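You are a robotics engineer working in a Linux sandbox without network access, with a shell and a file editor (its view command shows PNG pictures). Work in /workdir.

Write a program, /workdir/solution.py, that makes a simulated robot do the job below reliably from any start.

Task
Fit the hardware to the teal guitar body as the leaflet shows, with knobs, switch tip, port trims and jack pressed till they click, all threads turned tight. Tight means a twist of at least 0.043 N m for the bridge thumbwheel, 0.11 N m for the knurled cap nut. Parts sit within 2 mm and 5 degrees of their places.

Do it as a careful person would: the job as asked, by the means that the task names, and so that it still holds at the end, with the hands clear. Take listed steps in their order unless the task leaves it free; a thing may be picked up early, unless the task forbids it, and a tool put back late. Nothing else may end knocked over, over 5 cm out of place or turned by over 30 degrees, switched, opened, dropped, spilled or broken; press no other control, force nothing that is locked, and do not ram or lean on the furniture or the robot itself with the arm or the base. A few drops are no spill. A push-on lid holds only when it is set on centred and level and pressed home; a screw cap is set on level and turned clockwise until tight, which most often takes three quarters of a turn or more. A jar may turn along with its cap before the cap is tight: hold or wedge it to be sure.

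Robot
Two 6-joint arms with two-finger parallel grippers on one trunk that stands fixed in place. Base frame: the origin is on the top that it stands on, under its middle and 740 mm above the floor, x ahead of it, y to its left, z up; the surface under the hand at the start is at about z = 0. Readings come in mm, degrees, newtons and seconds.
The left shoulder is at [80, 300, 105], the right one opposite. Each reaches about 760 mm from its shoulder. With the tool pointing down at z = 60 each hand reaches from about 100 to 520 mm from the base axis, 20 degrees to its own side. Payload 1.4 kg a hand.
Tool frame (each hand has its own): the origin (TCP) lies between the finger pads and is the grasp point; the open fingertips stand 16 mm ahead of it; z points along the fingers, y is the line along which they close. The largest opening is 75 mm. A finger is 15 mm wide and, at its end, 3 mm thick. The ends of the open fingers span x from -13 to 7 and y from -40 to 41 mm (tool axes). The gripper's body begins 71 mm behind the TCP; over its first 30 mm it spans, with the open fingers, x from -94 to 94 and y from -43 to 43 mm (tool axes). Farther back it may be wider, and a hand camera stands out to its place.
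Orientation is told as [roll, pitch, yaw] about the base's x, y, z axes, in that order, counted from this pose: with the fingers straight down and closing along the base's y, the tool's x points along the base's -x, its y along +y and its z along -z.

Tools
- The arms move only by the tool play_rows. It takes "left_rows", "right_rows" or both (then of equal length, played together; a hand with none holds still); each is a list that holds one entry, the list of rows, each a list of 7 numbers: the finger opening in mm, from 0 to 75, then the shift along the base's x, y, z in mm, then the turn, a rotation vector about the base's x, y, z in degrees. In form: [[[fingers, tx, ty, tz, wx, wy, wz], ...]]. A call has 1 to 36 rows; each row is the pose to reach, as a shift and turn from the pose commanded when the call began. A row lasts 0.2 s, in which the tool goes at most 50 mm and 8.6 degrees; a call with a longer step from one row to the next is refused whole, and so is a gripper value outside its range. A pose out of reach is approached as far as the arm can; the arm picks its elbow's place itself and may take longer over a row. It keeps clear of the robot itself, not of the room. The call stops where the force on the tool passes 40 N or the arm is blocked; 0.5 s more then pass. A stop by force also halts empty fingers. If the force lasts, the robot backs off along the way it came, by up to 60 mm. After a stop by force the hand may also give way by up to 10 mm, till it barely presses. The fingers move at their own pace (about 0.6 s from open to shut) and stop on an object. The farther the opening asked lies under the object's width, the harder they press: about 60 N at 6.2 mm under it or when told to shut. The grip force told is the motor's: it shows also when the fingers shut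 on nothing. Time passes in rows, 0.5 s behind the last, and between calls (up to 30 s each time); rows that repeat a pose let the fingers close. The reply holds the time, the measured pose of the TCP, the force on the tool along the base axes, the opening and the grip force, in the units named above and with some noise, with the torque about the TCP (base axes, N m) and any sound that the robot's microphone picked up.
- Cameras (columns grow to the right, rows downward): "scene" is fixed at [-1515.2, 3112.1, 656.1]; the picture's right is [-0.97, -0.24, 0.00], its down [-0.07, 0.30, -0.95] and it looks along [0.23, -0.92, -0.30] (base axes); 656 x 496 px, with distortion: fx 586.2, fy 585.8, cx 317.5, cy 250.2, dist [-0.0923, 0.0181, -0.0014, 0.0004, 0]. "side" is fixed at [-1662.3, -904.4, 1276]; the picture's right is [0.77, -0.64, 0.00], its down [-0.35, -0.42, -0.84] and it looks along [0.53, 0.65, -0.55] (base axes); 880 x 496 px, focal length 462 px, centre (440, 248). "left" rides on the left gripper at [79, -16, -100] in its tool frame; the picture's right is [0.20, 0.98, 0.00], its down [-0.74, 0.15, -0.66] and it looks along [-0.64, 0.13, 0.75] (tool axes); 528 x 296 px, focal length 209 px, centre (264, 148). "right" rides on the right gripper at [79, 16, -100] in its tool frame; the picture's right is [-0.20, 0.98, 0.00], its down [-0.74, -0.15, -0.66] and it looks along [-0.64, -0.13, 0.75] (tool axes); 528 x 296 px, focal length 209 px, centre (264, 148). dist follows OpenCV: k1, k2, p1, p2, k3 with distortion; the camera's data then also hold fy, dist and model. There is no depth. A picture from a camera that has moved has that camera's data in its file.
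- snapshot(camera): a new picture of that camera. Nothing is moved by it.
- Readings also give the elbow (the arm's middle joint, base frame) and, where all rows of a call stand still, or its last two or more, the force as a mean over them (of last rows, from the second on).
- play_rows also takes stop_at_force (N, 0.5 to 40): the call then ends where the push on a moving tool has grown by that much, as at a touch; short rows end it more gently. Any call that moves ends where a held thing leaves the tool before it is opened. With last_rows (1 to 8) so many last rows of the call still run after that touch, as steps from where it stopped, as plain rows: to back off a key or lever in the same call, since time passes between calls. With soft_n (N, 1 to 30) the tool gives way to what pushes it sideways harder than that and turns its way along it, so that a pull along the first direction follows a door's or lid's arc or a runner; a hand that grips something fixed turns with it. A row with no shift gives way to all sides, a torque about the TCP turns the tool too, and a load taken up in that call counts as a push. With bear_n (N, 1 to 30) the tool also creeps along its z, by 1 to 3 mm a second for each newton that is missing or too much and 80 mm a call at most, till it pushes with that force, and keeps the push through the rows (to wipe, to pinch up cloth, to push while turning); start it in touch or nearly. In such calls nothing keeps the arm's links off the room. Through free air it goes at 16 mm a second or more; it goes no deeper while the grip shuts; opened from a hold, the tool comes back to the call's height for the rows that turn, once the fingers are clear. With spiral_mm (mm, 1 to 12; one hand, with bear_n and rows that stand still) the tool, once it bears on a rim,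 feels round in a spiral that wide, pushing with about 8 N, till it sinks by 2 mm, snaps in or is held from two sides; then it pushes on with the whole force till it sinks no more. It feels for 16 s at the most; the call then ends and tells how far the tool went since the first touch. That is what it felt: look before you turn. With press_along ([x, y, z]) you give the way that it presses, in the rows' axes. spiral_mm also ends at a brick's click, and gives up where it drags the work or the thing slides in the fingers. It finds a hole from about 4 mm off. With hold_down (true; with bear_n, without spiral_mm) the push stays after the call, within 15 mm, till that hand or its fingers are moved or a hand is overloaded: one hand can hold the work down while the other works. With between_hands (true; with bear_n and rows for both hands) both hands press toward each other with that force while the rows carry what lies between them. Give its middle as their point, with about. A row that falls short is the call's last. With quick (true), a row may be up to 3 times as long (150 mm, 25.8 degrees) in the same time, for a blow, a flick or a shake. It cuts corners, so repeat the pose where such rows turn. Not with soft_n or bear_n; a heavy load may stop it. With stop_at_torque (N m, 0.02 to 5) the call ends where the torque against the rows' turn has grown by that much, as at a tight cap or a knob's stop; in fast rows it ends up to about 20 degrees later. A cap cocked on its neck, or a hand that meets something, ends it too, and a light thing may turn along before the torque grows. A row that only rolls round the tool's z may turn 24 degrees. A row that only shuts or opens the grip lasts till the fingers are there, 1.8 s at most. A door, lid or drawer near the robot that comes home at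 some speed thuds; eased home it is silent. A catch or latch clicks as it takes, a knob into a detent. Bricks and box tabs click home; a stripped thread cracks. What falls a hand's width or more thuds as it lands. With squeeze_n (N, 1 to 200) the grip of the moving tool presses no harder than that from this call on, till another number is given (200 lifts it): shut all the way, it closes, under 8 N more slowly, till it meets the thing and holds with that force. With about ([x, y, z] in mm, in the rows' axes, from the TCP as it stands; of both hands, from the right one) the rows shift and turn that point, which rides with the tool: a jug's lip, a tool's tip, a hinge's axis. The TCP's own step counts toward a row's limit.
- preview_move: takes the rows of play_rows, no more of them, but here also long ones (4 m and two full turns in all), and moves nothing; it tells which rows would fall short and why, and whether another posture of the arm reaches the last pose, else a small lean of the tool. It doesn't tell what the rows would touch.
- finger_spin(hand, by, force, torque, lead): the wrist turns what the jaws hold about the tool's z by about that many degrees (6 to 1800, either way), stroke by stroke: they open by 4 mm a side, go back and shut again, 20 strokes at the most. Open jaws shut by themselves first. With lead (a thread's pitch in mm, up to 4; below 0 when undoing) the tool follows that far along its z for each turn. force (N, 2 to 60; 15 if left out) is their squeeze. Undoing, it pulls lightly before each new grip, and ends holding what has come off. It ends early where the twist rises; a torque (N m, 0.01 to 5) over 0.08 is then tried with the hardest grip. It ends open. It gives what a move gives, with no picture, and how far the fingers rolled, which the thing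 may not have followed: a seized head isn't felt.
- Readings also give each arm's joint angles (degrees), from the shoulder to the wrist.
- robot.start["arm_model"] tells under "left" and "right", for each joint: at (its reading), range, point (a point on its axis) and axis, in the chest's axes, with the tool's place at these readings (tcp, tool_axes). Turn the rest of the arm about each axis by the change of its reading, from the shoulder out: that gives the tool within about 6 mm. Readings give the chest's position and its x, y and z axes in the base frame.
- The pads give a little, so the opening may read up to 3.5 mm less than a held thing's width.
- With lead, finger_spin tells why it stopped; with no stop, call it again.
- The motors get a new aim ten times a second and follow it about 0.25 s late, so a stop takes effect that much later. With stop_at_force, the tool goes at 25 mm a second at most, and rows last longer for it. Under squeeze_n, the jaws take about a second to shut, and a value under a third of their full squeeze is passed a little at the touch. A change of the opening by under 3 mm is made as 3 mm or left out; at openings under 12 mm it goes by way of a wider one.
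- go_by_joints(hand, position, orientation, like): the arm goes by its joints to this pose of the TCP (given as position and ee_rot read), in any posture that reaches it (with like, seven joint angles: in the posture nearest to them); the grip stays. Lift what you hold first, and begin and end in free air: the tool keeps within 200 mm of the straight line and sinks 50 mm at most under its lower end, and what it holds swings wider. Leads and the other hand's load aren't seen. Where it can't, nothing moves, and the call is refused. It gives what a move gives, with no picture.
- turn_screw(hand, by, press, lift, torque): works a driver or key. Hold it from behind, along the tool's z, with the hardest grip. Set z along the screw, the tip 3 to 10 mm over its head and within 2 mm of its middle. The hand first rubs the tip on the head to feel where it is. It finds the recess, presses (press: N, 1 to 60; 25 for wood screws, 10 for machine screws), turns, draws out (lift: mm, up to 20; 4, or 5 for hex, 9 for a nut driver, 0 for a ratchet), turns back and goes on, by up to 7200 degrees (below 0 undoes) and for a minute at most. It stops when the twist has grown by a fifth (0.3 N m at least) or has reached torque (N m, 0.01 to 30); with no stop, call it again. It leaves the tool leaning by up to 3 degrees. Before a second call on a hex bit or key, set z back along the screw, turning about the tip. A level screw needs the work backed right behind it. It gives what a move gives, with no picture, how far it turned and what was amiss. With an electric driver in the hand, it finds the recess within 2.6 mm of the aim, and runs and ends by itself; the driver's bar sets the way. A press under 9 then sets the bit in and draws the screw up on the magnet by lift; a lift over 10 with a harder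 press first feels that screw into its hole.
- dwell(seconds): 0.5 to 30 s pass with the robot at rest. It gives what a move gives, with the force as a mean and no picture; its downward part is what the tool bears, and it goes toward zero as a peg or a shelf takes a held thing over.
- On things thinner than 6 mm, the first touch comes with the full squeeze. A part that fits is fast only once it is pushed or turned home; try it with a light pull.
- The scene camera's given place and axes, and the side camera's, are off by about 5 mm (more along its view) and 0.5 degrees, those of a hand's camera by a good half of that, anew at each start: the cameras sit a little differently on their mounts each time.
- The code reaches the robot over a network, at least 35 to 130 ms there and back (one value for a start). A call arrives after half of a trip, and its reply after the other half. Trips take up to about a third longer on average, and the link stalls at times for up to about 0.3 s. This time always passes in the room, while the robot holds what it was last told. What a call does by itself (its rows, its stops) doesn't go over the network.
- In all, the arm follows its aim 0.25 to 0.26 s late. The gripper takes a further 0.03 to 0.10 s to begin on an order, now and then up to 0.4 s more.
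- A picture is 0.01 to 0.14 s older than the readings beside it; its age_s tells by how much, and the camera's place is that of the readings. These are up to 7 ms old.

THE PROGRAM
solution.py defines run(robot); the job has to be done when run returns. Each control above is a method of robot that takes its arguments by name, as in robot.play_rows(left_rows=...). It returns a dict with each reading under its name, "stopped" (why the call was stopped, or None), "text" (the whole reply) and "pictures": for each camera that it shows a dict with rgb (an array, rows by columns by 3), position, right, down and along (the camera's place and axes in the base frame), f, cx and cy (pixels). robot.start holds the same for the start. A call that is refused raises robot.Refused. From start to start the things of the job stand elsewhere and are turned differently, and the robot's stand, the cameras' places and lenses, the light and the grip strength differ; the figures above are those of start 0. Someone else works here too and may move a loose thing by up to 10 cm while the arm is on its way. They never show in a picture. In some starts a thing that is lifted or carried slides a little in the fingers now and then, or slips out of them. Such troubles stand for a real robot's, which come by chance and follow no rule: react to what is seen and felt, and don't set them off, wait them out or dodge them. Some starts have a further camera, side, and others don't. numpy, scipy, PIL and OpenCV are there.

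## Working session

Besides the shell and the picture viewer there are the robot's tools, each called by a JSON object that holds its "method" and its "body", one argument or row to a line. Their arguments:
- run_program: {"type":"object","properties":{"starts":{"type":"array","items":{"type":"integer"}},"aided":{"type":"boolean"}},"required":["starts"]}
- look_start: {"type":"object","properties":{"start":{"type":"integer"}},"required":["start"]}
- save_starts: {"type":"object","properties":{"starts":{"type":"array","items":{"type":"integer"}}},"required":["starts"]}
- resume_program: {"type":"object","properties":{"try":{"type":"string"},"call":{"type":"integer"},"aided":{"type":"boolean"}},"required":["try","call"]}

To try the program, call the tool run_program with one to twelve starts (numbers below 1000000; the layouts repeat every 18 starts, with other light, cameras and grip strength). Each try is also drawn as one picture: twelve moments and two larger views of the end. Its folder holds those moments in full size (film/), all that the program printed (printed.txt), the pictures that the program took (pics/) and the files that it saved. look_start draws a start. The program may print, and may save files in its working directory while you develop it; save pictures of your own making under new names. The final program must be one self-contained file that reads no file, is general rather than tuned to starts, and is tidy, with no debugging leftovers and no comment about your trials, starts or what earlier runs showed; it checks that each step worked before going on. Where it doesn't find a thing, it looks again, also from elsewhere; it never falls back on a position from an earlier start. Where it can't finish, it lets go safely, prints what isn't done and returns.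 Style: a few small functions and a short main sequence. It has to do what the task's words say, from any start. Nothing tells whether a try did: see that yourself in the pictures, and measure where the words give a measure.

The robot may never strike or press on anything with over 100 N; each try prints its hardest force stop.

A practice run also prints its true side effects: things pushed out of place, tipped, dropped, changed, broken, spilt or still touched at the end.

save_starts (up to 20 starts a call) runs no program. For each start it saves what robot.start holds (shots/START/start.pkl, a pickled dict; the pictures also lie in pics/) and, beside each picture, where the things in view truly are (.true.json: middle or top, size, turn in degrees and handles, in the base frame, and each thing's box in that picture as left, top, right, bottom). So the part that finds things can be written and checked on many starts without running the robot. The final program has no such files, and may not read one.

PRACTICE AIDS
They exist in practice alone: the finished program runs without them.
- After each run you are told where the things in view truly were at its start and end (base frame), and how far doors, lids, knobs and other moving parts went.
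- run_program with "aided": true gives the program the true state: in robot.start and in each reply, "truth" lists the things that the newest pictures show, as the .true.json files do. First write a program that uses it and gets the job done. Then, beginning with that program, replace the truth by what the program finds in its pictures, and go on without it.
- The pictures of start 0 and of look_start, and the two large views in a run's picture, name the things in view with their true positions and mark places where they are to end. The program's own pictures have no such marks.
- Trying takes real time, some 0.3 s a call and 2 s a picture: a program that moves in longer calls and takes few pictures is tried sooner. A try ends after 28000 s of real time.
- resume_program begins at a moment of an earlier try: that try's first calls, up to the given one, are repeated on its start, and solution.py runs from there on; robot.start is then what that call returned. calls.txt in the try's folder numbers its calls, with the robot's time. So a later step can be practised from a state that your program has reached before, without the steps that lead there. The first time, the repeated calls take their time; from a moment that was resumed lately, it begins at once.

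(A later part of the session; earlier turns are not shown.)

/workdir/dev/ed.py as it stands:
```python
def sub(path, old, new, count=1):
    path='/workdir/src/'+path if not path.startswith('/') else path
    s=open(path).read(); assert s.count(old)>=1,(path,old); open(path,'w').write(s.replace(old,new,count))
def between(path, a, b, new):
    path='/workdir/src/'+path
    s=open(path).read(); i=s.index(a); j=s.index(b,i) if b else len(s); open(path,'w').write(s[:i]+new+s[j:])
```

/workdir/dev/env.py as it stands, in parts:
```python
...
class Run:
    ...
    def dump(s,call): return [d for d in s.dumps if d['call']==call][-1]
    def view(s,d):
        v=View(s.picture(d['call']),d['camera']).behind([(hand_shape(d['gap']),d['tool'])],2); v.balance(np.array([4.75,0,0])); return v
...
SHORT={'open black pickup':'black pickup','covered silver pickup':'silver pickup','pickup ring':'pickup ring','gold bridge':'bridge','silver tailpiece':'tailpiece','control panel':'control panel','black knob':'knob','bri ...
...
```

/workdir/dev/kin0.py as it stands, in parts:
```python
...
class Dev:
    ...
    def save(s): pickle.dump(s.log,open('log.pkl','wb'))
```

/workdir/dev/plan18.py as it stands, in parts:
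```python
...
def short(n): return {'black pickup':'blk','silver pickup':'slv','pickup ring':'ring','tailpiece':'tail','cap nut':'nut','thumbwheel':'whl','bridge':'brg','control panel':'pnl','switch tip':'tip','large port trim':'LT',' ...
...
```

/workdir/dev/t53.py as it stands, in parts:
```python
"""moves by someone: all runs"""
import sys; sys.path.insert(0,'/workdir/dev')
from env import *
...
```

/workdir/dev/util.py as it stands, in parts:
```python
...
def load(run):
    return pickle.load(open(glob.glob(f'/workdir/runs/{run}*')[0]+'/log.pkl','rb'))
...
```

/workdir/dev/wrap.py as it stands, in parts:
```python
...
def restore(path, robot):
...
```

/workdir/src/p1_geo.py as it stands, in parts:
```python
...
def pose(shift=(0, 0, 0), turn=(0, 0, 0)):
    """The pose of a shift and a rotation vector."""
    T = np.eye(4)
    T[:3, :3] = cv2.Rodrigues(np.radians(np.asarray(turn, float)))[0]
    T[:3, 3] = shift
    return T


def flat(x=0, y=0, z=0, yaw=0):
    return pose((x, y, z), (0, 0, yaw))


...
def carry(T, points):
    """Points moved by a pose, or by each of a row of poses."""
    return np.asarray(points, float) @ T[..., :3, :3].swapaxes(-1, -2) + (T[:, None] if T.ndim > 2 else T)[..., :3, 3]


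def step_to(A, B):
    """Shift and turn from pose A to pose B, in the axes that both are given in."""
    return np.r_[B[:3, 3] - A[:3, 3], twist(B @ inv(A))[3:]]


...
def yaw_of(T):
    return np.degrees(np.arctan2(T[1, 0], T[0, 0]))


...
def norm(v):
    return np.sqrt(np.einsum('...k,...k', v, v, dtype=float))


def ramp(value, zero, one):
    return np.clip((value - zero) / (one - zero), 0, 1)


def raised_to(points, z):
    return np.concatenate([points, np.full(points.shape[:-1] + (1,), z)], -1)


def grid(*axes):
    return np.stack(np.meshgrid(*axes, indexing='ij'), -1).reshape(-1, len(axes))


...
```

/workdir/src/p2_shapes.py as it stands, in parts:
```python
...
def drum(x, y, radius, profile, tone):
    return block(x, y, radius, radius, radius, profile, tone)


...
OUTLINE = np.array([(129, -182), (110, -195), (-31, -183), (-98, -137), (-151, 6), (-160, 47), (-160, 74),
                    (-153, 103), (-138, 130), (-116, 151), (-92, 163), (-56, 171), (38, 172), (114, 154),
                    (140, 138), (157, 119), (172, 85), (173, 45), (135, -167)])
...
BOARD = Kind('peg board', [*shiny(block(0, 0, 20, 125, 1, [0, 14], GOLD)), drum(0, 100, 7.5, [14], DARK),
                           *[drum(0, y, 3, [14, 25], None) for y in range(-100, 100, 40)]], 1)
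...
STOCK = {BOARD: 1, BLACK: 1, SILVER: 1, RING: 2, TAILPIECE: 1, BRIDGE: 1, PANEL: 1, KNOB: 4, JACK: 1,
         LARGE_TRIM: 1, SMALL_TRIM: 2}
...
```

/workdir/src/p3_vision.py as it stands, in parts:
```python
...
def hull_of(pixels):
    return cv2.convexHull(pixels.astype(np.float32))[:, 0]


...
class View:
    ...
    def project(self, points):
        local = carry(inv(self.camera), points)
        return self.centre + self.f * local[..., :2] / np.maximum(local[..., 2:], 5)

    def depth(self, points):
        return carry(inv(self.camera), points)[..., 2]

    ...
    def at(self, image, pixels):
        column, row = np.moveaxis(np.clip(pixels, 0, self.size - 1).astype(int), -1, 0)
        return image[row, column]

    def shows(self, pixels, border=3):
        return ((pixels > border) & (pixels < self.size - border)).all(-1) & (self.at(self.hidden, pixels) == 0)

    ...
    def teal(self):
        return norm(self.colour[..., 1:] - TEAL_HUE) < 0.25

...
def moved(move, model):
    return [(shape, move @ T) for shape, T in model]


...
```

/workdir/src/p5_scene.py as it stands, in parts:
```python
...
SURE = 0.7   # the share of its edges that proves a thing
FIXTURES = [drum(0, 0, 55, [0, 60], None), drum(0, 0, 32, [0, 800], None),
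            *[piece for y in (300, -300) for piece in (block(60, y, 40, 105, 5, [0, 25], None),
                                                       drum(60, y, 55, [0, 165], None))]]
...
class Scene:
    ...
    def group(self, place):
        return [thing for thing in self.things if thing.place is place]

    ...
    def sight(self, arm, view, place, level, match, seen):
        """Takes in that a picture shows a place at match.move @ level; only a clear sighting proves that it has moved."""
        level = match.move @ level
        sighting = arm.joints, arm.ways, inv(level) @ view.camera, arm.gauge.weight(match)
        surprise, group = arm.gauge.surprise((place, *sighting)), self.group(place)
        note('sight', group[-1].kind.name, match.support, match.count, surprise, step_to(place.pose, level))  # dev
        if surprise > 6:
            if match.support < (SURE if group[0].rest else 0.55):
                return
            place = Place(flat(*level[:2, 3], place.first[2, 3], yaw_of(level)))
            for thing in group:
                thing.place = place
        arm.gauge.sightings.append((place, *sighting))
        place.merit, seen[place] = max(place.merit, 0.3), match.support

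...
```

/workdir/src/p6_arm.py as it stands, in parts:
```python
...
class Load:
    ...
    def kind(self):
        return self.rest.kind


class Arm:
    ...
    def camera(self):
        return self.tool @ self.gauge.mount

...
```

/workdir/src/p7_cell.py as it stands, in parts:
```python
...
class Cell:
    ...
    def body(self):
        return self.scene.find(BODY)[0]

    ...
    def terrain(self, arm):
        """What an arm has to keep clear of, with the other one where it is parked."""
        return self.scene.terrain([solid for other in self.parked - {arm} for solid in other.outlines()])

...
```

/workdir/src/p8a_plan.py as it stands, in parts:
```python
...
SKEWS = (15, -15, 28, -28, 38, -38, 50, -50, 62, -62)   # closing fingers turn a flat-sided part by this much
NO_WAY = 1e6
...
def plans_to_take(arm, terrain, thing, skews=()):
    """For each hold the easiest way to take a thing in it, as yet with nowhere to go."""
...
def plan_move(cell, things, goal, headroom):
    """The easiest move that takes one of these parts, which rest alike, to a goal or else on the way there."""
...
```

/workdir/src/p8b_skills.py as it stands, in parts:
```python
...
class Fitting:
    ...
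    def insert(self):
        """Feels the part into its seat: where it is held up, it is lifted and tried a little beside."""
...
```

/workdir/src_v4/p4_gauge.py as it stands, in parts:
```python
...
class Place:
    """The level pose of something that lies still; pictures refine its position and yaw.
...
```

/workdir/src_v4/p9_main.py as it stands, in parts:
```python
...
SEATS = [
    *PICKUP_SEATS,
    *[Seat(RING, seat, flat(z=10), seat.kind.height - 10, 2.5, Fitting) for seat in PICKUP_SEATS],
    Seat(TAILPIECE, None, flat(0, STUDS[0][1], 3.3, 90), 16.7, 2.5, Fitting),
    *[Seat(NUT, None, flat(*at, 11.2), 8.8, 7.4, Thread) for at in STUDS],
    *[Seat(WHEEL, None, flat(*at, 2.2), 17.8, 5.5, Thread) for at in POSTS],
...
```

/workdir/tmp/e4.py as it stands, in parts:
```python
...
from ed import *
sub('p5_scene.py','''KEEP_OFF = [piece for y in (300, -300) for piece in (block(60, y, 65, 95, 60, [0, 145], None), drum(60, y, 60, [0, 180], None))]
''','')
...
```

```bash
cd /workdir; cat src/p6_arm.py; cat src/p1_geo.py
```

```text
# ------------------------------------------------------------------------------------ the arms

SOFTNESS = np.array([0.13, 0.13, 0.13, 3.3, 3.3, 3.3])   # degrees that each joint yields to 1 N m
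UNREAD_FLEX = 0.15                                       # mm that the tool seems to sink under 1 N
LIFTS = np.outer((0, 5, 10, 16, 24, 35, 50), (0, -1, 0, 0, 0, 0))
SWERVES = np.random.default_rng(0).normal((0, -20, 0, 0, 0, 0), (20, 20, 25, 25, 20, 30), (200, 6))
DETOURS = [*LIFTS, *sorted(SWERVES, key=norm)]           # how far the joints leave the straight way at its middle
ALONG = np.linspace(0, 1, 80)
BENT = np.maximum(LOWEST, (-180, -180, 27, -180, -180, -180))   # the lower limits, with the elbow never straight


# The robot's left half, as its controller keeps off it: boxes with a round margin.
TRUNK = [((61, 208, 15), (61, 392, 15), 49), ((60, 300, 0), (60, 300, 129), 60),
         ((0, 0, 0), (0, 0, 900), 31), ((0, 0, 6), (0, 0, 6), 57)]


def off_trunk(points):
    """How far each set of points is from the robot's trunk."""
    points = np.where([0, 1, 0], abs(points), points)
    return np.min([norm(points - points.clip(least, most)).min(-1) - margin for least, most, margin in TRUNK], 0)


def read_pose(reply, name):
    T = flat(*reply[name + '_position'])
    T[:3, :3] = Rotation.from_euler('xyz', reply[name + '_ee_rot'], degrees=True).as_matrix()
    return T @ DOWN


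def camera_pose(picture):
    T = flat(*picture['position'])
    T[:3, :3] = Rotation.from_matrix(np.array([picture[axis] for axis in ('right', 'down', 'along')]).T).as_matrix()
    return T


@dataclass
class Load:
    """A part taken up from a rest; hold is its pose in the tool's frame, felt tells if a touch has confirmed that."""
    rest: Rest
    hold: np.ndarray
    width: float
    felt: bool = False

    @property
    def kind(self):
        return self.rest.kind


class Arm:
    """One arm. All poses that it takes and gives are true ones, as far as the gauge and the last look tell."""

    def __init__(self, robot, name):
        self.robot, self.name, self.side = robot, name, 1 if name == 'left' else -1
        mount = inv(read_pose(robot.start, name)) @ camera_pose(robot.start['pictures'][name])
        self.gauge = Gauge(SHOULDERS[name], mount)
        self.joints, self.ways, self.correction = np.zeros(6), np.zeros(6), np.eye(4)
        self.opening, self.load, self.clicks, self.cast = 75, None, 0, np.array([4.75, 0, 0])
        self.last_goal, self.shunned = np.zeros(6), []
        self.take(robot.start)

    def take(self, reply):
        self.reading, self.gap = read_pose(reply, self.name), reply[self.name + '_finger_gap']
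        self.force, self.moment = np.array(reply[self.name + '_ft_force']), np.array(reply[self.name + '_moment'])
        self.clicks += any(sound in str(reply.get('heard')) for sound in ('snap', 'click'))
        self.went_by(solve_joints(inv(self.gauge.shoulder) @ self.reading))

    def went_by(self, joints):
        """Follows which side of its play each joint is on."""
        self.ways, self.joints = np.clip(self.ways + (joints - self.joints) / 0.12, -1, 1), joints

    @property
    def tool(self):
        return self.correction @ self.gauge.frames(self.joints, self.ways)[-1, 0]

    @property
    def camera(self):
        return self.tool @ self.gauge.mount

    @property
    def part(self):
        return self.tool @ self.load.hold

    def view(self):
        """A new picture, with the hand itself left out."""
        view = View(self.robot.snapshot(camera=self.name)['pictures'][self.name], self.camera)
        if len(self.gauge.finger_sightings) < 8 and not self.load:
            self.see_fingers(view)
        view = view.behind([(hand_shape(self.gap), self.tool)], 2 if self.gauge.finger_sightings else 8)
        self.cast = view.balance(self.cast)
        return view

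    def see_fingers(self, view):
        """Learns how the camera sits on the hand."""
        model = [(hand_shape(self.gap), self.tool)]
        match = fit(view, model, view.camera, (3, 3, 5, 0.3, 0.3, 0.3), (9, 6, 4, 3, 2, 1.5))
        note('fingers', match.support, match.count, twist(inv(view.camera) @ match.move @ view.camera))  # dev
        if match.support > 0.5:
            self.gauge.finger_sightings.append((inv(match.move @ self.tool) @ view.camera, self.gauge.weight(match)))
            if not self.gauge.sightings:
                adjust([self.gauge], 3)
            view.camera = self.camera

    def play(self, steps, **options):
        """Plays shifts and turns from where the tool is; gives the reply."""
        rows = [[float(self.opening), *map(float, step)] for step in steps]
        try:
            reply = self.robot.play_rows(**{self.name + '_rows': [rows]}, **options)
        except self.robot.Refused as refusal:
            raise Trouble(f'a move was refused: {refusal}') from refusal
        self.take(reply)
        return reply

    def steps_by(self, path):
        return [step_to(self.reading, T) for T in self.gauge.shoulder @ chain(path)[-1]]

    def joints_for(self, tools):
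        """The readings at which the tool will have these poses when it comes straight from here."""
        tools = inv(self.correction) @ tools
        ways = np.clip(self.ways + (self.gauge.joints_for(tools, self.ways) - self.joints) / 0.12, -1, 1)
        return self.gauge.joints_for(tools, ways)

    def reach(self, tool, pace=12, **options):
        """Goes straight to a pose, by pace mm a row; gives the reply."""
        joints = self.joints_for(tool)
        if self.gauge.room(joints)[0] < 0:
            raise Trouble('a pose is out of reach')
        step = self.steps_by(joints)[0]
        count = int(min(max(norm(step[:3]) / pace, norm(step[3:]) / 5), 34)) + 1
        return self.play([step * min(k / count, 1) for k in range(1, count + 2)], **options)

    def rise(self, height):
        """Moves the command straight up or down, also while the tool presses on something."""
        self.check(self.reach(flat(z=height) @ self.tool, 6))

    def push(self, distance, lag=0, give=3.3):
        """Lowers the tool by distance, or until its lag behind the command has grown to give; gives the lag."""
        end = self.tool[2, 3] - distance
        while (left := self.tool[2, 3] - end) > 0.5 and lag < give - 0.7:
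            step = max(min(left + 0.4, give - lag), 1.5)
            lag += step - self.tool[2, 3]
            self.rise(-step)
            lag = max(lag + self.tool[2, 3], -1)
            note('push', step, 'left', self.tool[2, 3] - end, 'lag', lag, self.force)  # dev
        return lag

    def strained(self, tool, point, force):
        """The command under which the tool, held up in a pose, presses straight down at a point with a force."""
        joints = self.gauge.joints_for(inv(self.correction) @ tool, self.ways)[0]
        frames = self.gauge.frames(joints)[:6, 0]
        axes = np.einsum('jab,jb->ja', frames[:, :3, :3], AXES)
        joints = joints + SOFTNESS * (np.cross(point - frames[:, :3, 3], (0, 0, -force / 1000)) * axes).sum(1)
        return self.gauge.shoulder @ chain(joints)[-1][0]

    def press(self, point, most):
        """Presses down at a point, harder where nothing gives, up to a force or a click; then eases off."""
        start, clicks, force, command = self.tool, self.clicks, 7, self.reading

        def aim(height, push):
            target = self.strained(flat(z=self.tool[2, 3] - start[2, 3] + height) @ start, point, push)
            self.check(self.play([step_to(command, target) * share for share in (0.3, 0.6, 0.9, 1, 1)]))
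            return target

        for _ in range(14):
            height = self.tool[2, 3]
            command = aim(-0.7, force)
            stalled = height - self.tool[2, 3] < 1.4
            note('press', force, self.tool[2, 3] - start[2, 3], step_to(start, self.tool)[:2], self.force, self.clicks - clicks)  # dev
            if self.clicks > clicks or self.force[2] > 33 or stalled and force >= most:
                break
            force += 5 * stalled
        aim(1 + UNREAD_FLEX * force, 0)

    def settle(self, tool, tolerance=0.5, tries=5):
        """Goes to a pose and corrects till it is there."""
        size = np.inf
        for _ in range(tries):
            miss = step_to(self.tool, tool)
            before, size = size, norm(miss * (1, 1, 0.6, 0.8, 0.8, 0.8))
            if size < tolerance:
                break
            if size > max(4, 0.75 * before):
                raise Trouble(f'the {self.name} hand is held up')
            self.check(self.reach(stepped(self.tool, miss * (1 if size > 2 else 0.7))))

    def grip(self, opening, **options):
        self.opening = opening
        return self.play([np.zeros(6)], **options)

    def check(self, reply):
        if 'out of reach' in reply['text']:
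            self.shunned.append(self.last_goal)
            raise Trouble(f'the {self.name} arm fell short')
        if reply['stopped']:
            raise Trouble(f"the {self.name} arm was stopped: {reply['stopped']}")
        if self.load and self.gap < self.load.width - 4:
            raise Trouble(f'the {self.load.kind.name} slipped out')

    def above(self, joints, height):
        """The posture higher up: straight up where the arm can, else by its shoulder."""
        joints = np.ravel(joints)
        tool = self.gauge.frames(joints)[-1, 0]
        straight = self.gauge.joints_for(flat(z=height) @ tool)[0]
        lift = np.degrees(height / norm(tool[:2, 3] - self.gauge.shoulder[:2, 3]))
        return straight if self.gauge.room(straight) > 2 else joints - (0, lift, 0, 0, 0, 0)

    def clearances(self, terrain, joints, gaps, margin=Terrain.NARROW, loaded=True):
        """For each posture: how high the fingers with their load, and the rest of the arm, are above the terrain,
        and how far the hand is from the trunk."""
        frames, read = self.gauge.frames(joints), self.gauge.shoulder @ chain(joints)[-1]
        fingers, palm = finger_points(*np.ravel(gaps)), palm_points(-16 * self.side)
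        aloof = off_trunk(read[:, None, :3, 3]) - 100
        close = read[aloof < 130]
        aloof[aloof < 130] = np.minimum(off_trunk(carry(close, fingers[::7])), off_trunk(carry(close, palm)) + 3)
        if self.load and loaded:
            fingers = np.vstack([fingers, carry(self.load.hold, self.load.kind.points[::3])])
        links = np.concatenate([carry(frames[2], np.linspace(0, (245, 0, 60), 7)), carry(frames[4], [(0, 0, 0)])], 1)
        return (terrain.clearance(carry(frames[-1], fingers), margin),
                np.minimum(terrain.clearance(carry(frames[-1], palm), Terrain.WIDE),
                           terrain.clearance(links, Terrain.VERY_WIDE) - 40), aloof)

    def ways_to(self, goal):
        """Rows of joint angles that lead to a goal, each with the size of its detour; the straighter ones first."""
        ends, offsets = np.array([self.joints, goal]), self.gauge.state[0]
        least = np.minimum(np.maximum(BENT, LOWEST - offsets) + 3, ends.min(0))
        most = np.maximum(np.minimum(HIGHEST, HIGHEST - offsets) - 3, ends.max(0))
        for detour in DETOURS:
            share = ALONG ** 2 * (3 - 2 * ALONG) if detour.any() else ALONG
            arch = np.minimum(1.2 * np.sin(np.pi * ALONG), 1)
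            path = np.clip(self.joints + np.outer(share, goal - self.joints) + np.outer(arch, detour), least, most)
            if chain(path * (0, 1, 1, 1, 1, 1))[4][8:-8, 0, 3].min() > 40:
                yield path, norm(detour)

    def path_to(self, terrain, goal, margin=25):
        """A way by the joints that keeps clear of everything, with no more of a detour than it needs."""
        best, lowest = None, np.inf
        for path, detour in self.ways_to(goal):
            clear = np.min(self.clearances(terrain, path, max(self.gap, self.opening), Terrain.WIDE), 0)
            needed = np.minimum(margin, np.minimum(clear[0] + 150 * ALONG, clear[-1] + 150 * (1 - ALONG)) - 4)
            lack = np.maximum(needed - clear, 0).sum()
            if clear.min() > min(clear[0] - 4, clear[-1] - 4, 8) and lack + 0.3 * detour < lowest:
                best, lowest = path, lack + 0.3 * detour
            if lack == 0:
                break
        if best is None:
            self.shunned.append(goal)
            raise Trouble('no free way was found')
        return best

    def follow(self, path, **options):
        """Moves along rows of joint angles, or till it is stopped; gives the last reply."""
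        tools = chain(path)[-1]
        steps = twist(inv(tools[:-1]) @ tools[1:])
        rows = np.r_[0, np.cumsum(np.maximum(norm(steps[:, :3]) / 36, norm(steps[:, 3:]) / 6.8) + 1e-6)]
        count = int(rows[-1]) + 3
        at = np.interp(np.arange(1, count + 1), [0, 2, count - 2, count], [0, 1, rows[-1] - 1, rows[-1]]
                       if count > 4 else np.array([0, 2, count - 2, count]) * rows[-1] / count)
        path = np.array([np.interp(at, rows, column) for column in path.T]).T
        for part in np.array_split(path, count // 23 + 1):
            steps = self.steps_by(part)
            for joints in part[:-1]:
                self.went_by(joints)
            reply = self.play(steps + steps[-1:], **options)
            if reply['stopped'] or 'out of reach' in reply['text']:
                break
        return reply

    def travel(self, terrain, goal):
        self.correction, self.last_goal = np.eye(4), goal
        self.check(self.follow(self.path_to(terrain, goal)))

    def pass_through(self, tools, **options):
        """Moves through a row of poses near the place last looked at; gives the last reply."""
        return self.follow(np.array([self.joints, *self.gauge.joints_for(inv(self.correction) @ tools, self.ways)]), **options)

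    def lift(self, height):
        self.check(self.reach(self.correction @ self.gauge.frames(self.above(self.joints, height))[-1, 0]))

    def outlines(self):
        """The arm as solids that the other one has to keep off."""
        frames = self.gauge.frames(self.joints)[:, 0]
        box = grid(*[(-45, 45)] * 3)
        return [carry(frames[-1], np.vstack([palm_points(0), finger_points(75)])),
                *[np.vstack([a[:3, 3] + box, b[:3, 3] + box]) for a, b in zip(frames[1:4], frames[2:5])]]
"""Fits the hardware to the teal guitar body, in the order of the leaflet.

Lengths are in mm, angles in degrees, poses are 4 x 4 matrices. The world frame is the base frame.
Only the hand cameras are used.
"""
import copy
from contextlib import suppress
from dataclasses import dataclass, field, replace
from functools import cache, cached_property

import cv2
import numpy as np
from numpy.linalg import inv
from scipy.linalg import block_diag
from scipy.spatial.transform import Rotation


class Trouble(Exception):
    """A step did not work."""


# ------------------------------------------------------------------------------------ poses

def pose(shift=(0, 0, 0), turn=(0, 0, 0)):
    """The pose of a shift and a rotation vector."""
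    T = np.eye(4)
    T[:3, :3] = cv2.Rodrigues(np.radians(np.asarray(turn, float)))[0]
    T[:3, 3] = shift
    return T


def flat(x=0, y=0, z=0, yaw=0):
    return pose((x, y, z), (0, 0, yaw))


def twist(T):
    """Shift and rotation vector of a pose."""
    return np.concatenate([T[..., :3, 3], Rotation.from_matrix(T[..., :3, :3]).as_rotvec(degrees=True)], -1)


def adjoint(T):
    """The matrix that takes small twists from a pose's own axes to those that it is given in."""
    A = np.zeros(T.shape[:-2] + (6, 6))
    A[..., :3, :3] = A[..., 3:, 3:] = T[..., :3, :3]
    A[..., :3, 3:] = np.radians(np.cross(T[..., :3, 3:], T[..., :3, :3], axis=-2))
    return A


def carry(T, points):
    """Points moved by a pose, or by each of a row of poses."""
    return np.asarray(points, float) @ T[..., :3, :3].swapaxes(-1, -2) + (T[:, None] if T.ndim > 2 else T)[..., :3, 3]


def step_to(A, B):
    """Shift and turn from pose A to pose B, in the axes that both are given in."""
    return np.r_[B[:3, 3] - A[:3, 3], twist(B @ inv(A))[3:]]


def stepped(T, step):
    out = pose(turn=step[3:]) @ T
    out[:3, 3] = T[:3, 3] + step[:3]
    return out


def yaw_of(T):
    return np.degrees(np.arctan2(T[1, 0], T[0, 0]))


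def tilt_of(T):
    return np.degrees(np.arccos(np.clip(T[..., 2, 2], -1, 1)))


def norm(v):
    return np.sqrt(np.einsum('...k,...k', v, v, dtype=float))


def ramp(value, zero, one):
    return np.clip((value - zero) / (one - zero), 0, 1)


def raised_to(points, z):
    return np.concatenate([points, np.full(points.shape[:-1] + (1,), z)], -1)


def grid(*axes):
    return np.stack(np.meshgrid(*axes, indexing='ij'), -1).reshape(-1, len(axes))


# ------------------------------------------------------------------------------------ kinematics

DOWN = pose(turn=(0, 180, 0))
SHOULDERS = {'left': flat(60, 300, 105), 'right': flat(60, -300, 105)}
LOWEST = np.array([-148, -88, -90, -88, -88, -118])
HIGHEST = np.array([148, 118, 175, 88, 88, 118])
LINKS = ((0, 0, 0), (20, 0, 0), (0, 0, 264), (245, 0, 60), (0, 0, -74), (0, 0, 0))
AXES = np.eye(3)[[2, 1, 1, 1, 0, 2]]
UPRIGHT = np.array([0, 0, 90, 90, 0, 0])
STRAIGHT = np.degrees(np.arctan2(60, 245))   # the elbow's angle in the stretched arm
WRIST_TO_TOOL = flat(-44, 0, -166.3) @ DOWN


def chain(joints):
    """Poses of the six links and of the tool, seen from the shoulder, for rows of joint angles."""
    angles = np.radians(np.atleast_2d(joints) - UPRIGHT)
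    frames, T = [], np.eye(4)
    for link, axis, angle in zip(LINKS, AXES, angles.T[:, :, None, None]):
        cross = np.cross(np.eye(3), axis)
        joint = np.tile(pose(link), (len(angle), 1, 1))
        joint[:, :3, :3] += np.sin(angle) * cross + (1 - np.cos(angle)) * cross @ cross
        T = T @ joint
        frames.append(T)
    return frames + [T @ WRIST_TO_TOOL]


def solve_joints(tools):
    """Joint angles for tool poses seen from the shoulder; where the arm is too short, it is stretched."""
    x, y, z, _ = np.moveaxis(tools @ inv(WRIST_TO_TOOL), (-2, -1), (0, 1))
    swing = np.arctan2(y[3], x[3])
    x, y = x * np.cos(swing) + y * np.sin(swing), y * np.cos(swing) - x * np.sin(swing)
    pitch = np.arctan2(x[2], z[2])
    out, up = x[3] + 74 * np.sin(pitch) - 20, z[3] + 74 * np.cos(pitch)
    upper, fore = 264, np.hypot(245, 60)
    bend = np.arccos(np.clip((out ** 2 + up ** 2 - upper ** 2 - fore ** 2) / (2 * upper * fore), -1, 1))
    shoulder = np.arctan2(out, up) - np.arctan2(fore * np.sin(bend), upper + fore * np.cos(bend))
    elbow = bend + np.radians(STRAIGHT)
    return np.degrees(np.stack([swing, shoulder, elbow, pitch + np.pi - shoulder - elbow,
                                -np.arcsin(np.clip(y[2], -1, 1)), np.arctan2(y[0], y[1])], -1))


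def room_in(joints):
    """How far the joints are from their nearest limit; each 2 mm that the arm can still stretch count as a degree."""
    spare = 516 * (1 - np.cos(np.radians(joints[..., 2] - STRAIGHT) / 2))
    return np.minimum(np.minimum(joints - LOWEST, HIGHEST - joints).min(-1), (spare - 1) / 2)


def aimed(place, heading, tilt, bank=0):
    """The tool at a place, leaning by tilt toward heading, where its camera then looks too."""
    return flat(*place, heading) @ pose(turn=(0, -tilt, 0)) @ pose(turn=(bank, 0, 0)) @ DOWN
```

```bash
cd /workdir; cat > /tmp/e.py <<'EOF'
import sys; sys.path.insert(0,'/workdir/dev')
from ed import *
sub('p5_scene.py',"""            if match.support < (SURE if group[0].rest else 0.55):
                return
""","""            if match.support < (SURE * (norm(step_to(place.pose, level)[:2]) > 12) if group[0].rest else 0.55):
                return
""")
sub('p5_scene.py',"only a clear sighting proves that it has moved.","only a clear sighting proves that it has moved far.")
EOF
python3 /tmp/e.py; python3 dev/st.py 020 try probe insp 2>&1 | cut -c1-220 | tail -60
```

```text
black pickup     1 1 1 1 1 1 1 1 1 1 1 2
silver pickup    1 1 1 1 1 1 1 1 1 1 1
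pickup ring      1 1 1 1 1 1 1 1 1 1 1 1 1 1 1 1 1 1 1 1 1 1 1
tailpiece        1 3 1 1 1 1 7(s43:229) 1 2 1 1 1
cap nut          1 1 1 1 1 1 1 1 1 1 1 1 1 1 1 1 1 1 1 1 1 1
thumbwheel       1 1 1 1 1 1 1 1 1 1 1 1 1 1 1 1 1 1 1 1
bridge           1 1 1 1 1 1 1 1 1 1 3 1
control panel    1 1 1 2 1 1 1 8(s44:995) 2 1 1 1
switch tip       1 1 1 2 4(s41:996) 1 1 1 2 1 1 1
knob             1 1 1 1 1 1 1 1 1 1 2 1 2 2 1 2 1 1 2 1 2 1 1 1 1 1 1 1 1 1 1 1 1 2 1 1 1 1 1 1 1 1 1 1 1 1 1 2
jack             1 5(s38:1189) 1 1 1 1 1 1 2 1 1
large port trim  3 1 1 2 1 1 1 1 1 1 1 1
small port trim  3 1 1 2 1 1 2 1 1 3 1 1 2 3 1 1 1 1 1 1 1 1 1 1
black pickup     -0.1 -0.0 0.0 0.2 -0.1 -0.1 -0.2 -0.3 -0.3 -0.0 0.7 -0.2
silver pickup    0.1 0.5 -0.1 1.9 0.5 0.9 0.8 0.5 0.8 1.1 1.5
pickup ring      -0.1 0.3 -0.0 1.0 -0.1 0.7 0.6 0.5 0.6 0.9 0.4 0.4 0.6 0.5 0.2 0.4 0.9 -0.3 0.4 -0.2 0.3 -0.2 0.6
tailpiece        -0.6 1.0 0.6 -0.3 0.3 0.2 -2.7 -1.2 -0.2 1.5 -0.6 -0.5 -0.5 -0.7
cap nut          -0.8 -1.8 -1.1 -1.2 -1.5 -1.8 -0.4 -0.3 -1.2 0.7 -1.4 -0.6 -1.3 -0.4 -0.7 0.1 -2.2 -0.7 -1.9 -1.4 -2.0 -0.2
thumbwheel       0.5 -0.6 -0.1 -0.2 -1.5 -0.0 0.6 0.6 -0.4 0.5 -0.7 -0.3 -0.3 -0.0 0.1 -0.4 -1.8 -0.5 -0.1 0.2
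bridge           0.7 0.1 -0.1 1.0 0.6 0.9 0.2 0.8 0.0 0.6 -0.7 -0.5 -0.5
control panel    -1.2 -0.8 -1.1 -0.4 -1.1 -0.1 -1.3 -1.1 -2.1 -5.7 -5.1 -2.2 0.3 -2.3 -2.1 -1.2 -1.7 -1.5
switch tip       -0.5 0.9 1.7 -0.7 -0.5 -1.0 -1.3 -0.0 0.5 1.5 -0.4 -1.3
knob             -0.5 0.3 -0.6 -1.0 0.1 0.0 -0.4 -0.8 -0.1 -0.6 0.8 -0.5 2.4 0.1 1.9 -0.3 0.8 -0.1 -0.3 -2.2 0.8 -0.1 -0.0 -1.7 -1.0 -1.1 -0.5 -0.2 -0.1 0.4 -0.6 -0.5 0.3 -0.0 0.2 -1.0 -0.6 -0.3 0.1 -1.0 -1.0 -0.3 -1.4 -
jack             0.6 1.4 2.7 0.7 2.3 2.9 1.6 1.5 1.9 2.8 1.1 1.7
large port trim  -1.4 0.2 0.0 0.5 0.5 -0.1 0.0 -0.3 -1.6 -0.1 -0.3 -0.9
small port trim  1.2 -1.2 -1.7 -0.5 -1.7 -1.6 -1.0 -1.2 -1.9 1.4 0.1 -1.0 -0.1 0.1 -0.0 -0.8 0.4 0.3 -1.3 -1.2 -0.5 -0.2 -0.6 -0.1
black pickup     0.89/1.4 0.84/0.6 0.86/0.8 0.79/0.8 0.84/1.8 0.89/1.9 0.77/0.4 0.83/1.2 0.78/0.1 0.77/0.5 0.79/0.8 0.82/0.6
silver pickup    0.96/0.8 0.99/0.7 0.93/1.1 0.87/2.4(s40:155) 0.90/2.1(s41:198) 0.93/1.8 0.89/1.8 0.95/1.8 0.92/1.3 0.95/0.9 0.94/1.2
pickup ring      0.92/0.3 0.66/-0.6 0.89/0.6 0.74/0.3 0.80/0.3 0.74/0.0 0.91/1.1 0.74/0.6 0.91/1.8 0.52/0.1 0.75/0.6 0.67/-0.3 0.89/1.9 0.77/1.0 0.70/0.6 0.62/1.1 0.53/-0.3 0.78/0.4 0.74/-0.3 0.81/0.3 0.69/-0.1 0.85/-0.0
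tailpiece        0.79/1.5 0.49/1.4 0.83/0.8 0.66/1.8 0.55/2.5(s41:342) 0.71/0.7 0.59/0.4 0.57/1.5 0.64/1.1 0.72/1.1 0.81/0.6 0.88/0.2
cap nut          0.78/0.5 0.72/0.4 0.76/1.3 0.81/1.9 0.80/0.2 0.88/0.9 0.83/1.3 0.90/1.5 0.84/1.2 0.86/1.9 0.80/1.0 0.73/1.1 0.73/1.0 0.83/1.6 0.81/0.8 0.82/0.9 0.86/1.1 0.83/0.9 0.80/0.5 0.93/0.7 0.90/0.7 0.89/0.7
thumbwheel       0.77/1.1 0.72/0.7 0.61/1.1 0.62/1.0 0.77/1.0 0.66/1.0 0.63/0.5 0.65/0.6 0.59/0.5 0.65/0.8 0.68/1.1 0.61/0.5 0.67/0.6 0.65/0.3 0.59/1.0 0.63/1.1 0.80/0.4 0.74/0.3 0.70/0.3 0.75/0.4
bridge           0.74/0.7 0.75/1.5 0.78/0.7 0.65/2.1(s40:874) 0.72/1.9 0.66/1.4 0.70/-4.0 0.67/-3.4 0.67/1.8 0.69/1.1 0.53/1.6 0.79/1.2
control panel    0.77/0.3 0.63/0.6 0.86/0.3 0.74/0.1 0.64/1.1 0.76/0.4 0.65/0.1 0.55/1.1 0.59/0.0 0.71/0.0 0.87/0.3 0.89/0.4
switch tip       0.95/1.0 0.75/0.5 0.72/-0.7 0.93/-0.2 0.91/0.3 0.78/0.7 0.82/-0.8 0.93/-2.7 0.97/1.7 0.90/-1.5 0.89/0.1 0.75/0.4
knob             1.00/1.4 0.92/0.4 0.93/0.9 1.00/1.0 0.93/2.0 0.84/2.3(s38:1066) 0.90/0.6 0.96/2.0(s38:1155) 0.92/1.2 0.94/1.8 0.98/1.4 0.84/1.4 0.93/1.3 0.88/1.8 0.96/2.4(s40:1157) 1.00/0.9 0.96/1.9 0.84/1.2 0.96/1.1 0.
jack             0.95/1.6 0.89/0.2 0.62/2.0 0.81/1.5 0.64/1.0 0.86/-0.7 0.18/0.9(s40:1275) 0.86/1.3 0.30/3.3(s41:1282) 0.81/2.0(s41:1300) 0.30/1.5(s42:1059) 0.91/0.0 0.60/0.6 0.79/-0.3 0.74/1.9 0.85/0.0 0.64/2.9(s47:1145
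large port trim  0.72/0.2 0.87/-0.3 0.74/0.5 0.81/-0.4 0.89/1.6 0.84/0.4 0.80/1.5 0.73/2.6(s40:1367) 0.82/1.5 0.85/0.1 0.92/0.8 0.88/0.2 0.87/2.0(s43:1387) 0.75/0.1 0.81/1.7 0.86/-0.1 0.93/1.4 0.93/0.1 0.89/1.8 0.85/-0.9
small port trim  0.87/1.3 0.93/2.5(s37:1382) 0.93/0.9 0.93/-0.4 0.88/1.8 0.63/0.4 0.74/0.4 0.67/-1.5 0.74/1.9 0.72/-0.8 0.72/1.7 0.89/-0.6 0.80/1.0 0.75/-0.6 0.67/0.2 0.73/-0.5 0.90/0.9 0.92/-0.3 0.76/0.8 0.71/0.6 0.72/-
```

```bash
cd /workdir; cat > dev/t54.py <<'EOF'
import sys; sys.path.insert(0,'/workdir/dev')
from env import *
S=2; xs=np.arange(-200,200,1/S); ys=np.arange(-220,200,1/S)
P=raised_to(grid(xs,ys),0)
acc={z:[np.zeros(len(P)),np.zeros(len(P))] for z in (0,-8,-19,-30)}; best=np.zeros(len(P)); rgb=np.zeros((len(P),3))
for run in ('020_start37','020_start38','020_start39','020_start45'):
    R=Run(run)
    for d in R.dumps[6:70]:
        if d['load']: continue
        B=[T for n,T,_,lv in d['things'] if n=='guitar body']
        if not B: continue
        v=R.view(d); teal=v.teal()
        for z in acc:
            W=carry(B[0],P+(0,0,z)); px=v.project(W); ray=W-v.camera[:3,3]
            w=v.shows(px)*(v.depth(W)>50)*ramp(-ray[:,2]/norm(ray),0.8,1)**2*(norm(ray)<420)
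            acc[z][0]+=w*v.at(teal,px); acc[z][1]+=w
            if z==0 and run=='020_start37':
                m=w>best; rgb[m]=v.at(v.rgb,px)[m]; best=np.maximum(best,w)
occ=(acc[-19][0]/np.maximum(acc[-19][1],1e-6)).reshape(len(xs),len(ys))
np.save('/workdir/tmp/occ.npy',occ)
im=np.dstack([np.uint8(255*occ)]*3); im2=np.uint8(rgb.reshape(len(xs),len(ys),3).clip(0,255))
for i in (im,im2): cv2.polylines(i,[np.int32((OUTLINE[:,::-1]-(ys[0],xs[0]))*S)],True,(255,0,0),1)
cv2.imwrite('/workdir/tmp/v.png',np.hstack([im,im2])[:,:,::-1])
EOF
python3 dev/t54.py
```

```text
(no output)
```

View /workdir/tmp/v.png

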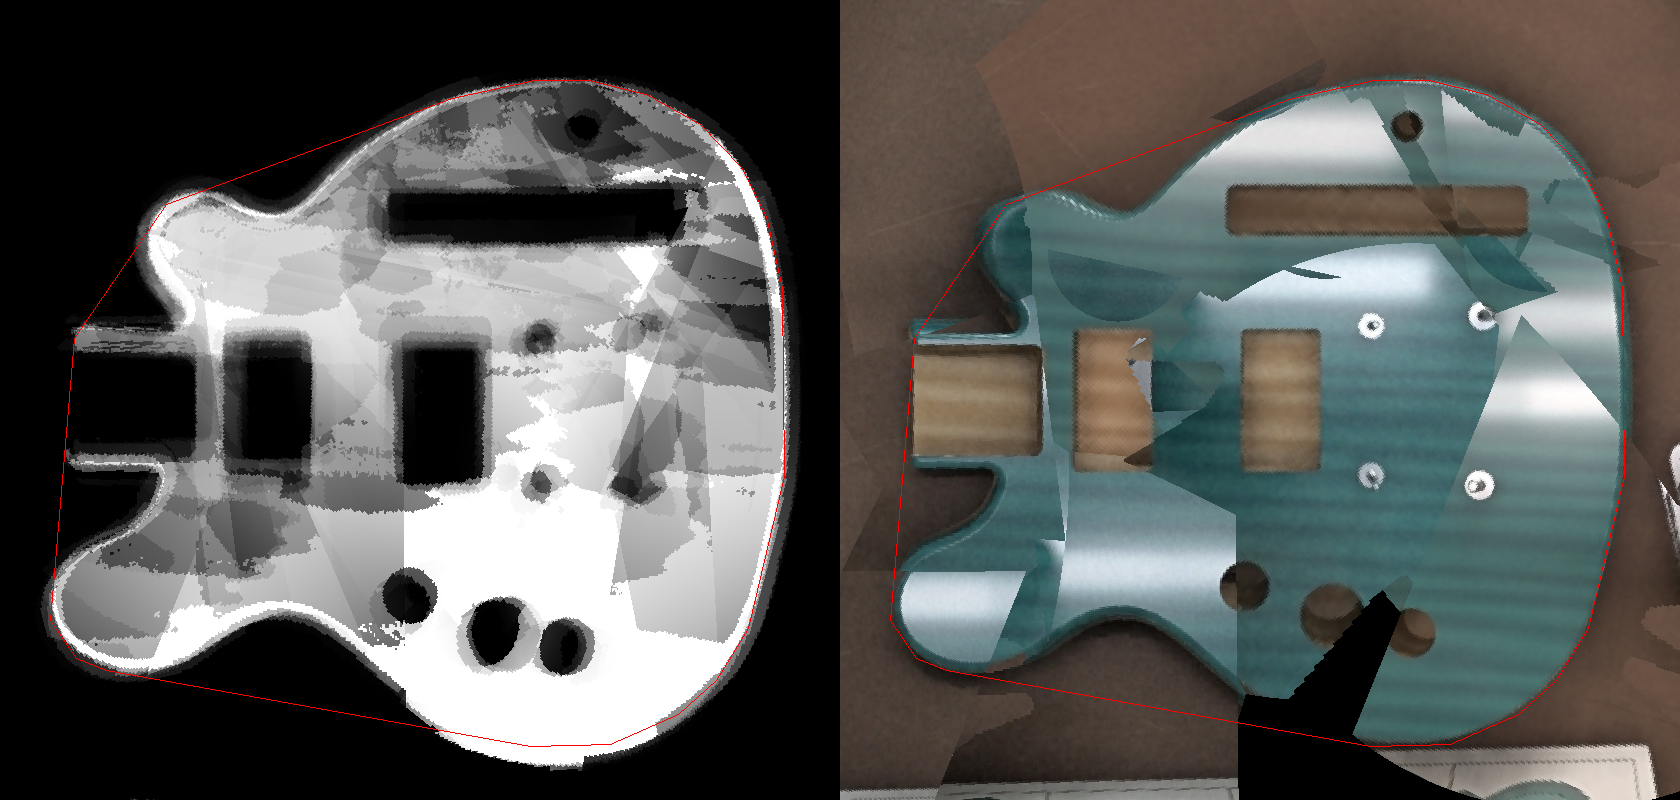

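```bash
cd /workdir; cat > dev/mc.py <<'EOF'
"""random nudges of loose parts: which ones leave no plan.  mc.py seed trials starts..."""
import sys; sys.path.insert(0,'/workdir/dev')
from env import *
import json
from plan18 import short
TRUE=[[(-95,-70),(-115,-50),(-136,-25),(-151,6),(-160,47),(-160,74),(-153,103),(-138,130),(-116,151),(-92,163),(-56,171),(38,172),(114,154),(140,138),(157,119),(172,85),(173,45),(166,15),(146,-19),(118,-52),(108,-75)],
 [(-104,-125),(-98,-140),(-80,-150),(-60,-143),(-45,-128),(108,-75),(-93,-70)],[(-37,-184),(35,-184),(35,-100),(-37,-100)],
 [(100,-196),(120,-190),(133,-175),(138,-155),(130,-128),(108,-88),(-40,-88),(50,-140),(65,-155),(80,-186)]]
def survey_cell(s,batch='020'):
    d=f'/workdir/runs/{batch}_start{s}'; c=restore(sorted(glob.glob(d+'/ck*.pkl'))[0],None)
    for a in c.arms:
        a.shunned=[]; a.last_goal=np.zeros(6); a.joints=np.array([100.*a.side,0,90,70,0,0]); c.parked.add(a)
    return c
def clutter(s,cell):
    out={}
    for f in glob.glob(f'/workdir/shots/{s%18}/pics/*.true.json'):
        d=json.load(open(f))
        for t in (d if isinstance(d,list) else d.get('things',d)): out[t['name']]=t
    off=carry(cell.body.pose,(8,-10.5,0))[:2]-out['teal guitar body']['centre'][:2]; by=out['teal guitar body']['centre'][1]
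    L=np.array(out['hardware leaflet']['centre'][:2])+off
    obs={'tin':hull_of(drum(*(np.array([615,by-550])+off),98,[0],None).points[:,:2]),'leaflet':hull_of(L+grid((-97,97),(-210,210)))}
    for k,p in enumerate(TRUE): obs['body%d'%k]=hull_of(carry(cell.body.pose,raised_to(np.array(p,float),0))[:,:2])
    for k,p in enumerate(FIXTURES): obs['fix%d'%k]=hull_of(p.points[:,:2])
    return obs
def trials(s,rng,n):
    cell=survey_cell(s); obs=clutter(s,cell)
    cand=[t for t in cell.scene.things if t.rest and t.kind in STOCK and t.kind is not BOARD]
    for _ in range(n):
        t=cand[rng.integers(len(cand))]; old=t.place; a=rng.uniform(0,2*np.pi); dist=rng.uniform(40,100); hit=''
        o=dict(obs,**{'part%d'%k:hull_of(carry(u.pose,u.kind.points)[:,:2]) for k,u in enumerate(cell.scene.things) if u.rest and u is not t})
        H=hull_of(carry(t.pose,t.kind.points)[:,:2]); u=np.array([np.cos(a),np.sin(a)])
        for d in np.arange(0,dist,2):
            hits=[k for k,h in o.items() if cv2.intersectConvexConvex(np.float32(H+(d+2)*u),h)[0]>0.5]
            if hits: hit=hits[0].rstrip('0123456789'); break
        t.place=Place(flat(*(d*u))@old.pose); yield cell,t,hit,d
        t.place=old
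def check(cell,t):
    seat=[s for s in SEATS if s.kind is t.kind][0]
    T=cell.body.pose@(seat.host.offset if seat.host else np.eye(4))@seat.offset
    return plan_move(cell,[t],flat(z=seat.release)@T,seat.entry-seat.release+16)
if __name__=='__main__':
    rng=np.random.default_rng(int(sys.argv[1])); N=0; bad=0; hits={}
    for s in map(int,sys.argv[3:]):
        for cell,t,hit,d in trials(s,rng,int(sys.argv[2])):
            N+=1; hits[hit]=hits.get(hit,0)+1
            cost=min(p.cost for arm in cell.arms for p in plans_to_take(arm,cell.terrain(arm),t,SKEWS*(t.rest.turns==2)))
            if cost>=NO_WAY:
                bad+=1; p=t.pose[:2,3]; print(s,short(t.kind.name),p.round(),'yaw %d'%yaw_of(t.pose),'r %d'%min(norm(p-(60,y)) for y in (300,-300)),'hit',hit,'d',d,'in body',carry(inv(cell.body.pose),t.pose[:3,3])[:2].round(),flush=True)
    print(N,bad,hits)
EOF
(OMP_NUM_THREADS=1 python3 dev/mc.py 1 25 37 38 39 40 41 42 > tmp/mc1.txt 2>&1 &) ; OMP_NUM_THREADS=1 timeout 550 python3 dev/mc.py 2 25 43 44 45 47 50 53 > tmp/mc2.txt 2>&1; sleep 5; cat tmp/mc1.txt tmp/mc2.txt
```

```text
Traceback (most recent call last):
  File "/workdir/dev/mc.py", line 44, in <module>
    for cell,t,hit,d in trials(s,rng,int(sys.argv[2])):
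                        ~~~~~~^^^^^^^^^^^^^^^^^^^^^^^^
  File "/workdir/dev/mc.py", line 26, in trials
    cell=survey_cell(s); obs=clutter(s,cell)
                             ~~~~~~~^^^^^^^^
  File "/workdir/dev/mc.py", line 19, in clutter
    off=carry(cell.body.pose,(8,-10.5,0))[:2]-out['teal guitar body']['centre'][:2]; by=out['teal guitar body']['centre'][1]
                                              ~~~^^^^^^^^^^^^^^^^^^^^
KeyError: 'teal guitar body'
43 blk [426.  92.] yaw 88 r 421 hit  d 78.0 in body [  81. -217.]
44 jack [ 602. -622.] yaw -31 r 630 hit  d 66.0 in body [ 243. -333.]
44 jack [ 496. -657.] yaw -31 r 563 hit part d 52.0 in body [ 137. -369.]
Traceback (most recent call last):
  File "/workdir/dev/mc.py", line 44, in <module>
    for cell,t,hit,d in trials(s,rng,int(sys.argv[2])):
                        ~~~~~~^^^^^^^^^^^^^^^^^^^^^^^^
  File "/workdir/dev/mc.py", line 26, in trials
    cell=survey_cell(s); obs=clutter(s,cell)
                             ~~~~~~~^^^^^^^^
  File "/workdir/dev/mc.py", line 19, in clutter
    off=carry(cell.body.pose,(8,-10.5,0))[:2]-out['teal guitar body']['centre'][:2]; by=out['teal guitar body']['centre'][1]
                                              ~~~^^^^^^^^^^^^^^^^^^^^
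KeyError: 'teal guitar body'
```

```bash
cd /workdir; python3 - <<'EOF'
import sys; sys.path.insert(0,'/workdir/dev')
from env import *
import json
out={}
for dd in sorted(glob.glob('/workdir/runs/01[6789]_*')+glob.glob('/workdir/runs/020_*')):
    s=int(dd.split('start')[1])%18
    try: R=Run(os.path.basename(dd))
    except Exception: continue
    for n,k,r in R.log[:130]:
        for t in r.get('truth') or []:
            if t['name'] not in SHORT or t['name']=='teal guitar body':
                if 'centre' in t: out.setdefault(s,{}).setdefault(t['name'],(t['centre'],t.get('size'),t.get('yaw')))
json.dump(out,open('/workdir/tmp/clutter.json','w'))
for s in sorted(out): print(s,{k:(v[0][:2]) for k,v in out[s].items()})
print({k:v[1] for s in out for k,v in out[s].items()})
EOF
```

```text
0 {'teal guitar body': [358.0, -99.0], 'hardware leaflet': [644.0, -100.0], 'lid': [615.0, -650.0], 'biscuit tin': [615.0, -650.0]}
1 {'teal guitar body': [358.0, -99.0], 'hardware leaflet': [645.0, -106.0], 'lid': [615.0, -650.0], 'biscuit tin': [615.0, -650.0]}
2 {'teal guitar body': [358.0, 1.0], 'hardware leaflet': [644.0, 0.0], 'lid': [615.0, -550.0], 'biscuit tin': [615.0, -550.0]}
4 {'teal guitar body': [358.0, 201.0], 'hardware leaflet': [643.0, 203.0], 'lid': [615.0, -350.0], 'biscuit tin': [615.0, -350.0]}
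5 {'teal guitar body': [358.0, 201.0], 'lid': [615.0, -350.0], 'biscuit tin': [615.0, -350.0], 'hardware leaflet': [639.0, 200.0]}
6 {'teal guitar body': [358.0, 301.0], 'lid': [615.0, -250.0], 'hardware leaflet': [644.0, 300.0], 'biscuit tin': [615.0, -250.0]}
7 {'teal guitar body': [358.0, 301.0], 'lid': [615.0, -250.0], 'hardware leaflet': [644.0, 300.0], 'biscuit tin': [615.0, -250.0]}
8 {'teal guitar body': [358.0, -299.0], 'hardware leaflet': [642.0, -187.0], 'lid': [615.0, -850.0], 'biscuit tin': [615.0, -850.0]}
9 {'teal guitar body': [358.0, 101.0], 'hardware leaflet': [644.0, 100.0], 'lid': [615.0, -450.0], 'biscuit tin': [615.0, -450.0]}
10 {'teal guitar body': [358.0, -299.0], 'hardware leaflet': [638.0, -301.0], 'lid': [615.0, -850.0], 'biscuit tin': [615.0, -850.0]}
11 {'teal guitar body': [358.0, -299.0], 'hardware leaflet': [647.0, -322.0], 'lid': [615.0, -850.0], 'biscuit tin': [615.0, -850.0]}
12 {'teal guitar body': [358.0, -299.0], 'hardware leaflet': [637.0, -278.0], 'lid': [615.0, -850.0], 'biscuit tin': [615.0, -850.0]}
13 {'teal guitar body': [358.0, -299.0], 'hardware leaflet': [638.0, -264.0], 'lid': [615.0, -850.0], 'biscuit tin': [615.0, -850.0]}
14 {'teal guitar body': [358.0, 101.0], 'hardware leaflet': [645.0, 98.0], 'lid': [615.0, -450.0], 'biscuit tin': [615.0, -450.0]}
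15 {'teal guitar body': [358.0, 201.0], 'hardware leaflet': [644.0, 200.0], 'lid': [615.0, -350.0], 'biscuit tin': [615.0, -350.0]}
17 {'teal guitar body': [358.0, 101.0], 'hardware leaflet': [644.0, 100.0], 'lid': [615.0, -450.0], 'biscuit tin': [615.0, -450.0]}
{'teal guitar body': [367.0, 334.0, 58.0], 'hardware leaflet': [420.0, 193.0, 265.0], 'lid': [202.0, 202.0, 34.0], 'biscuit tin': [196.0, 196.0, 85.0]}
```

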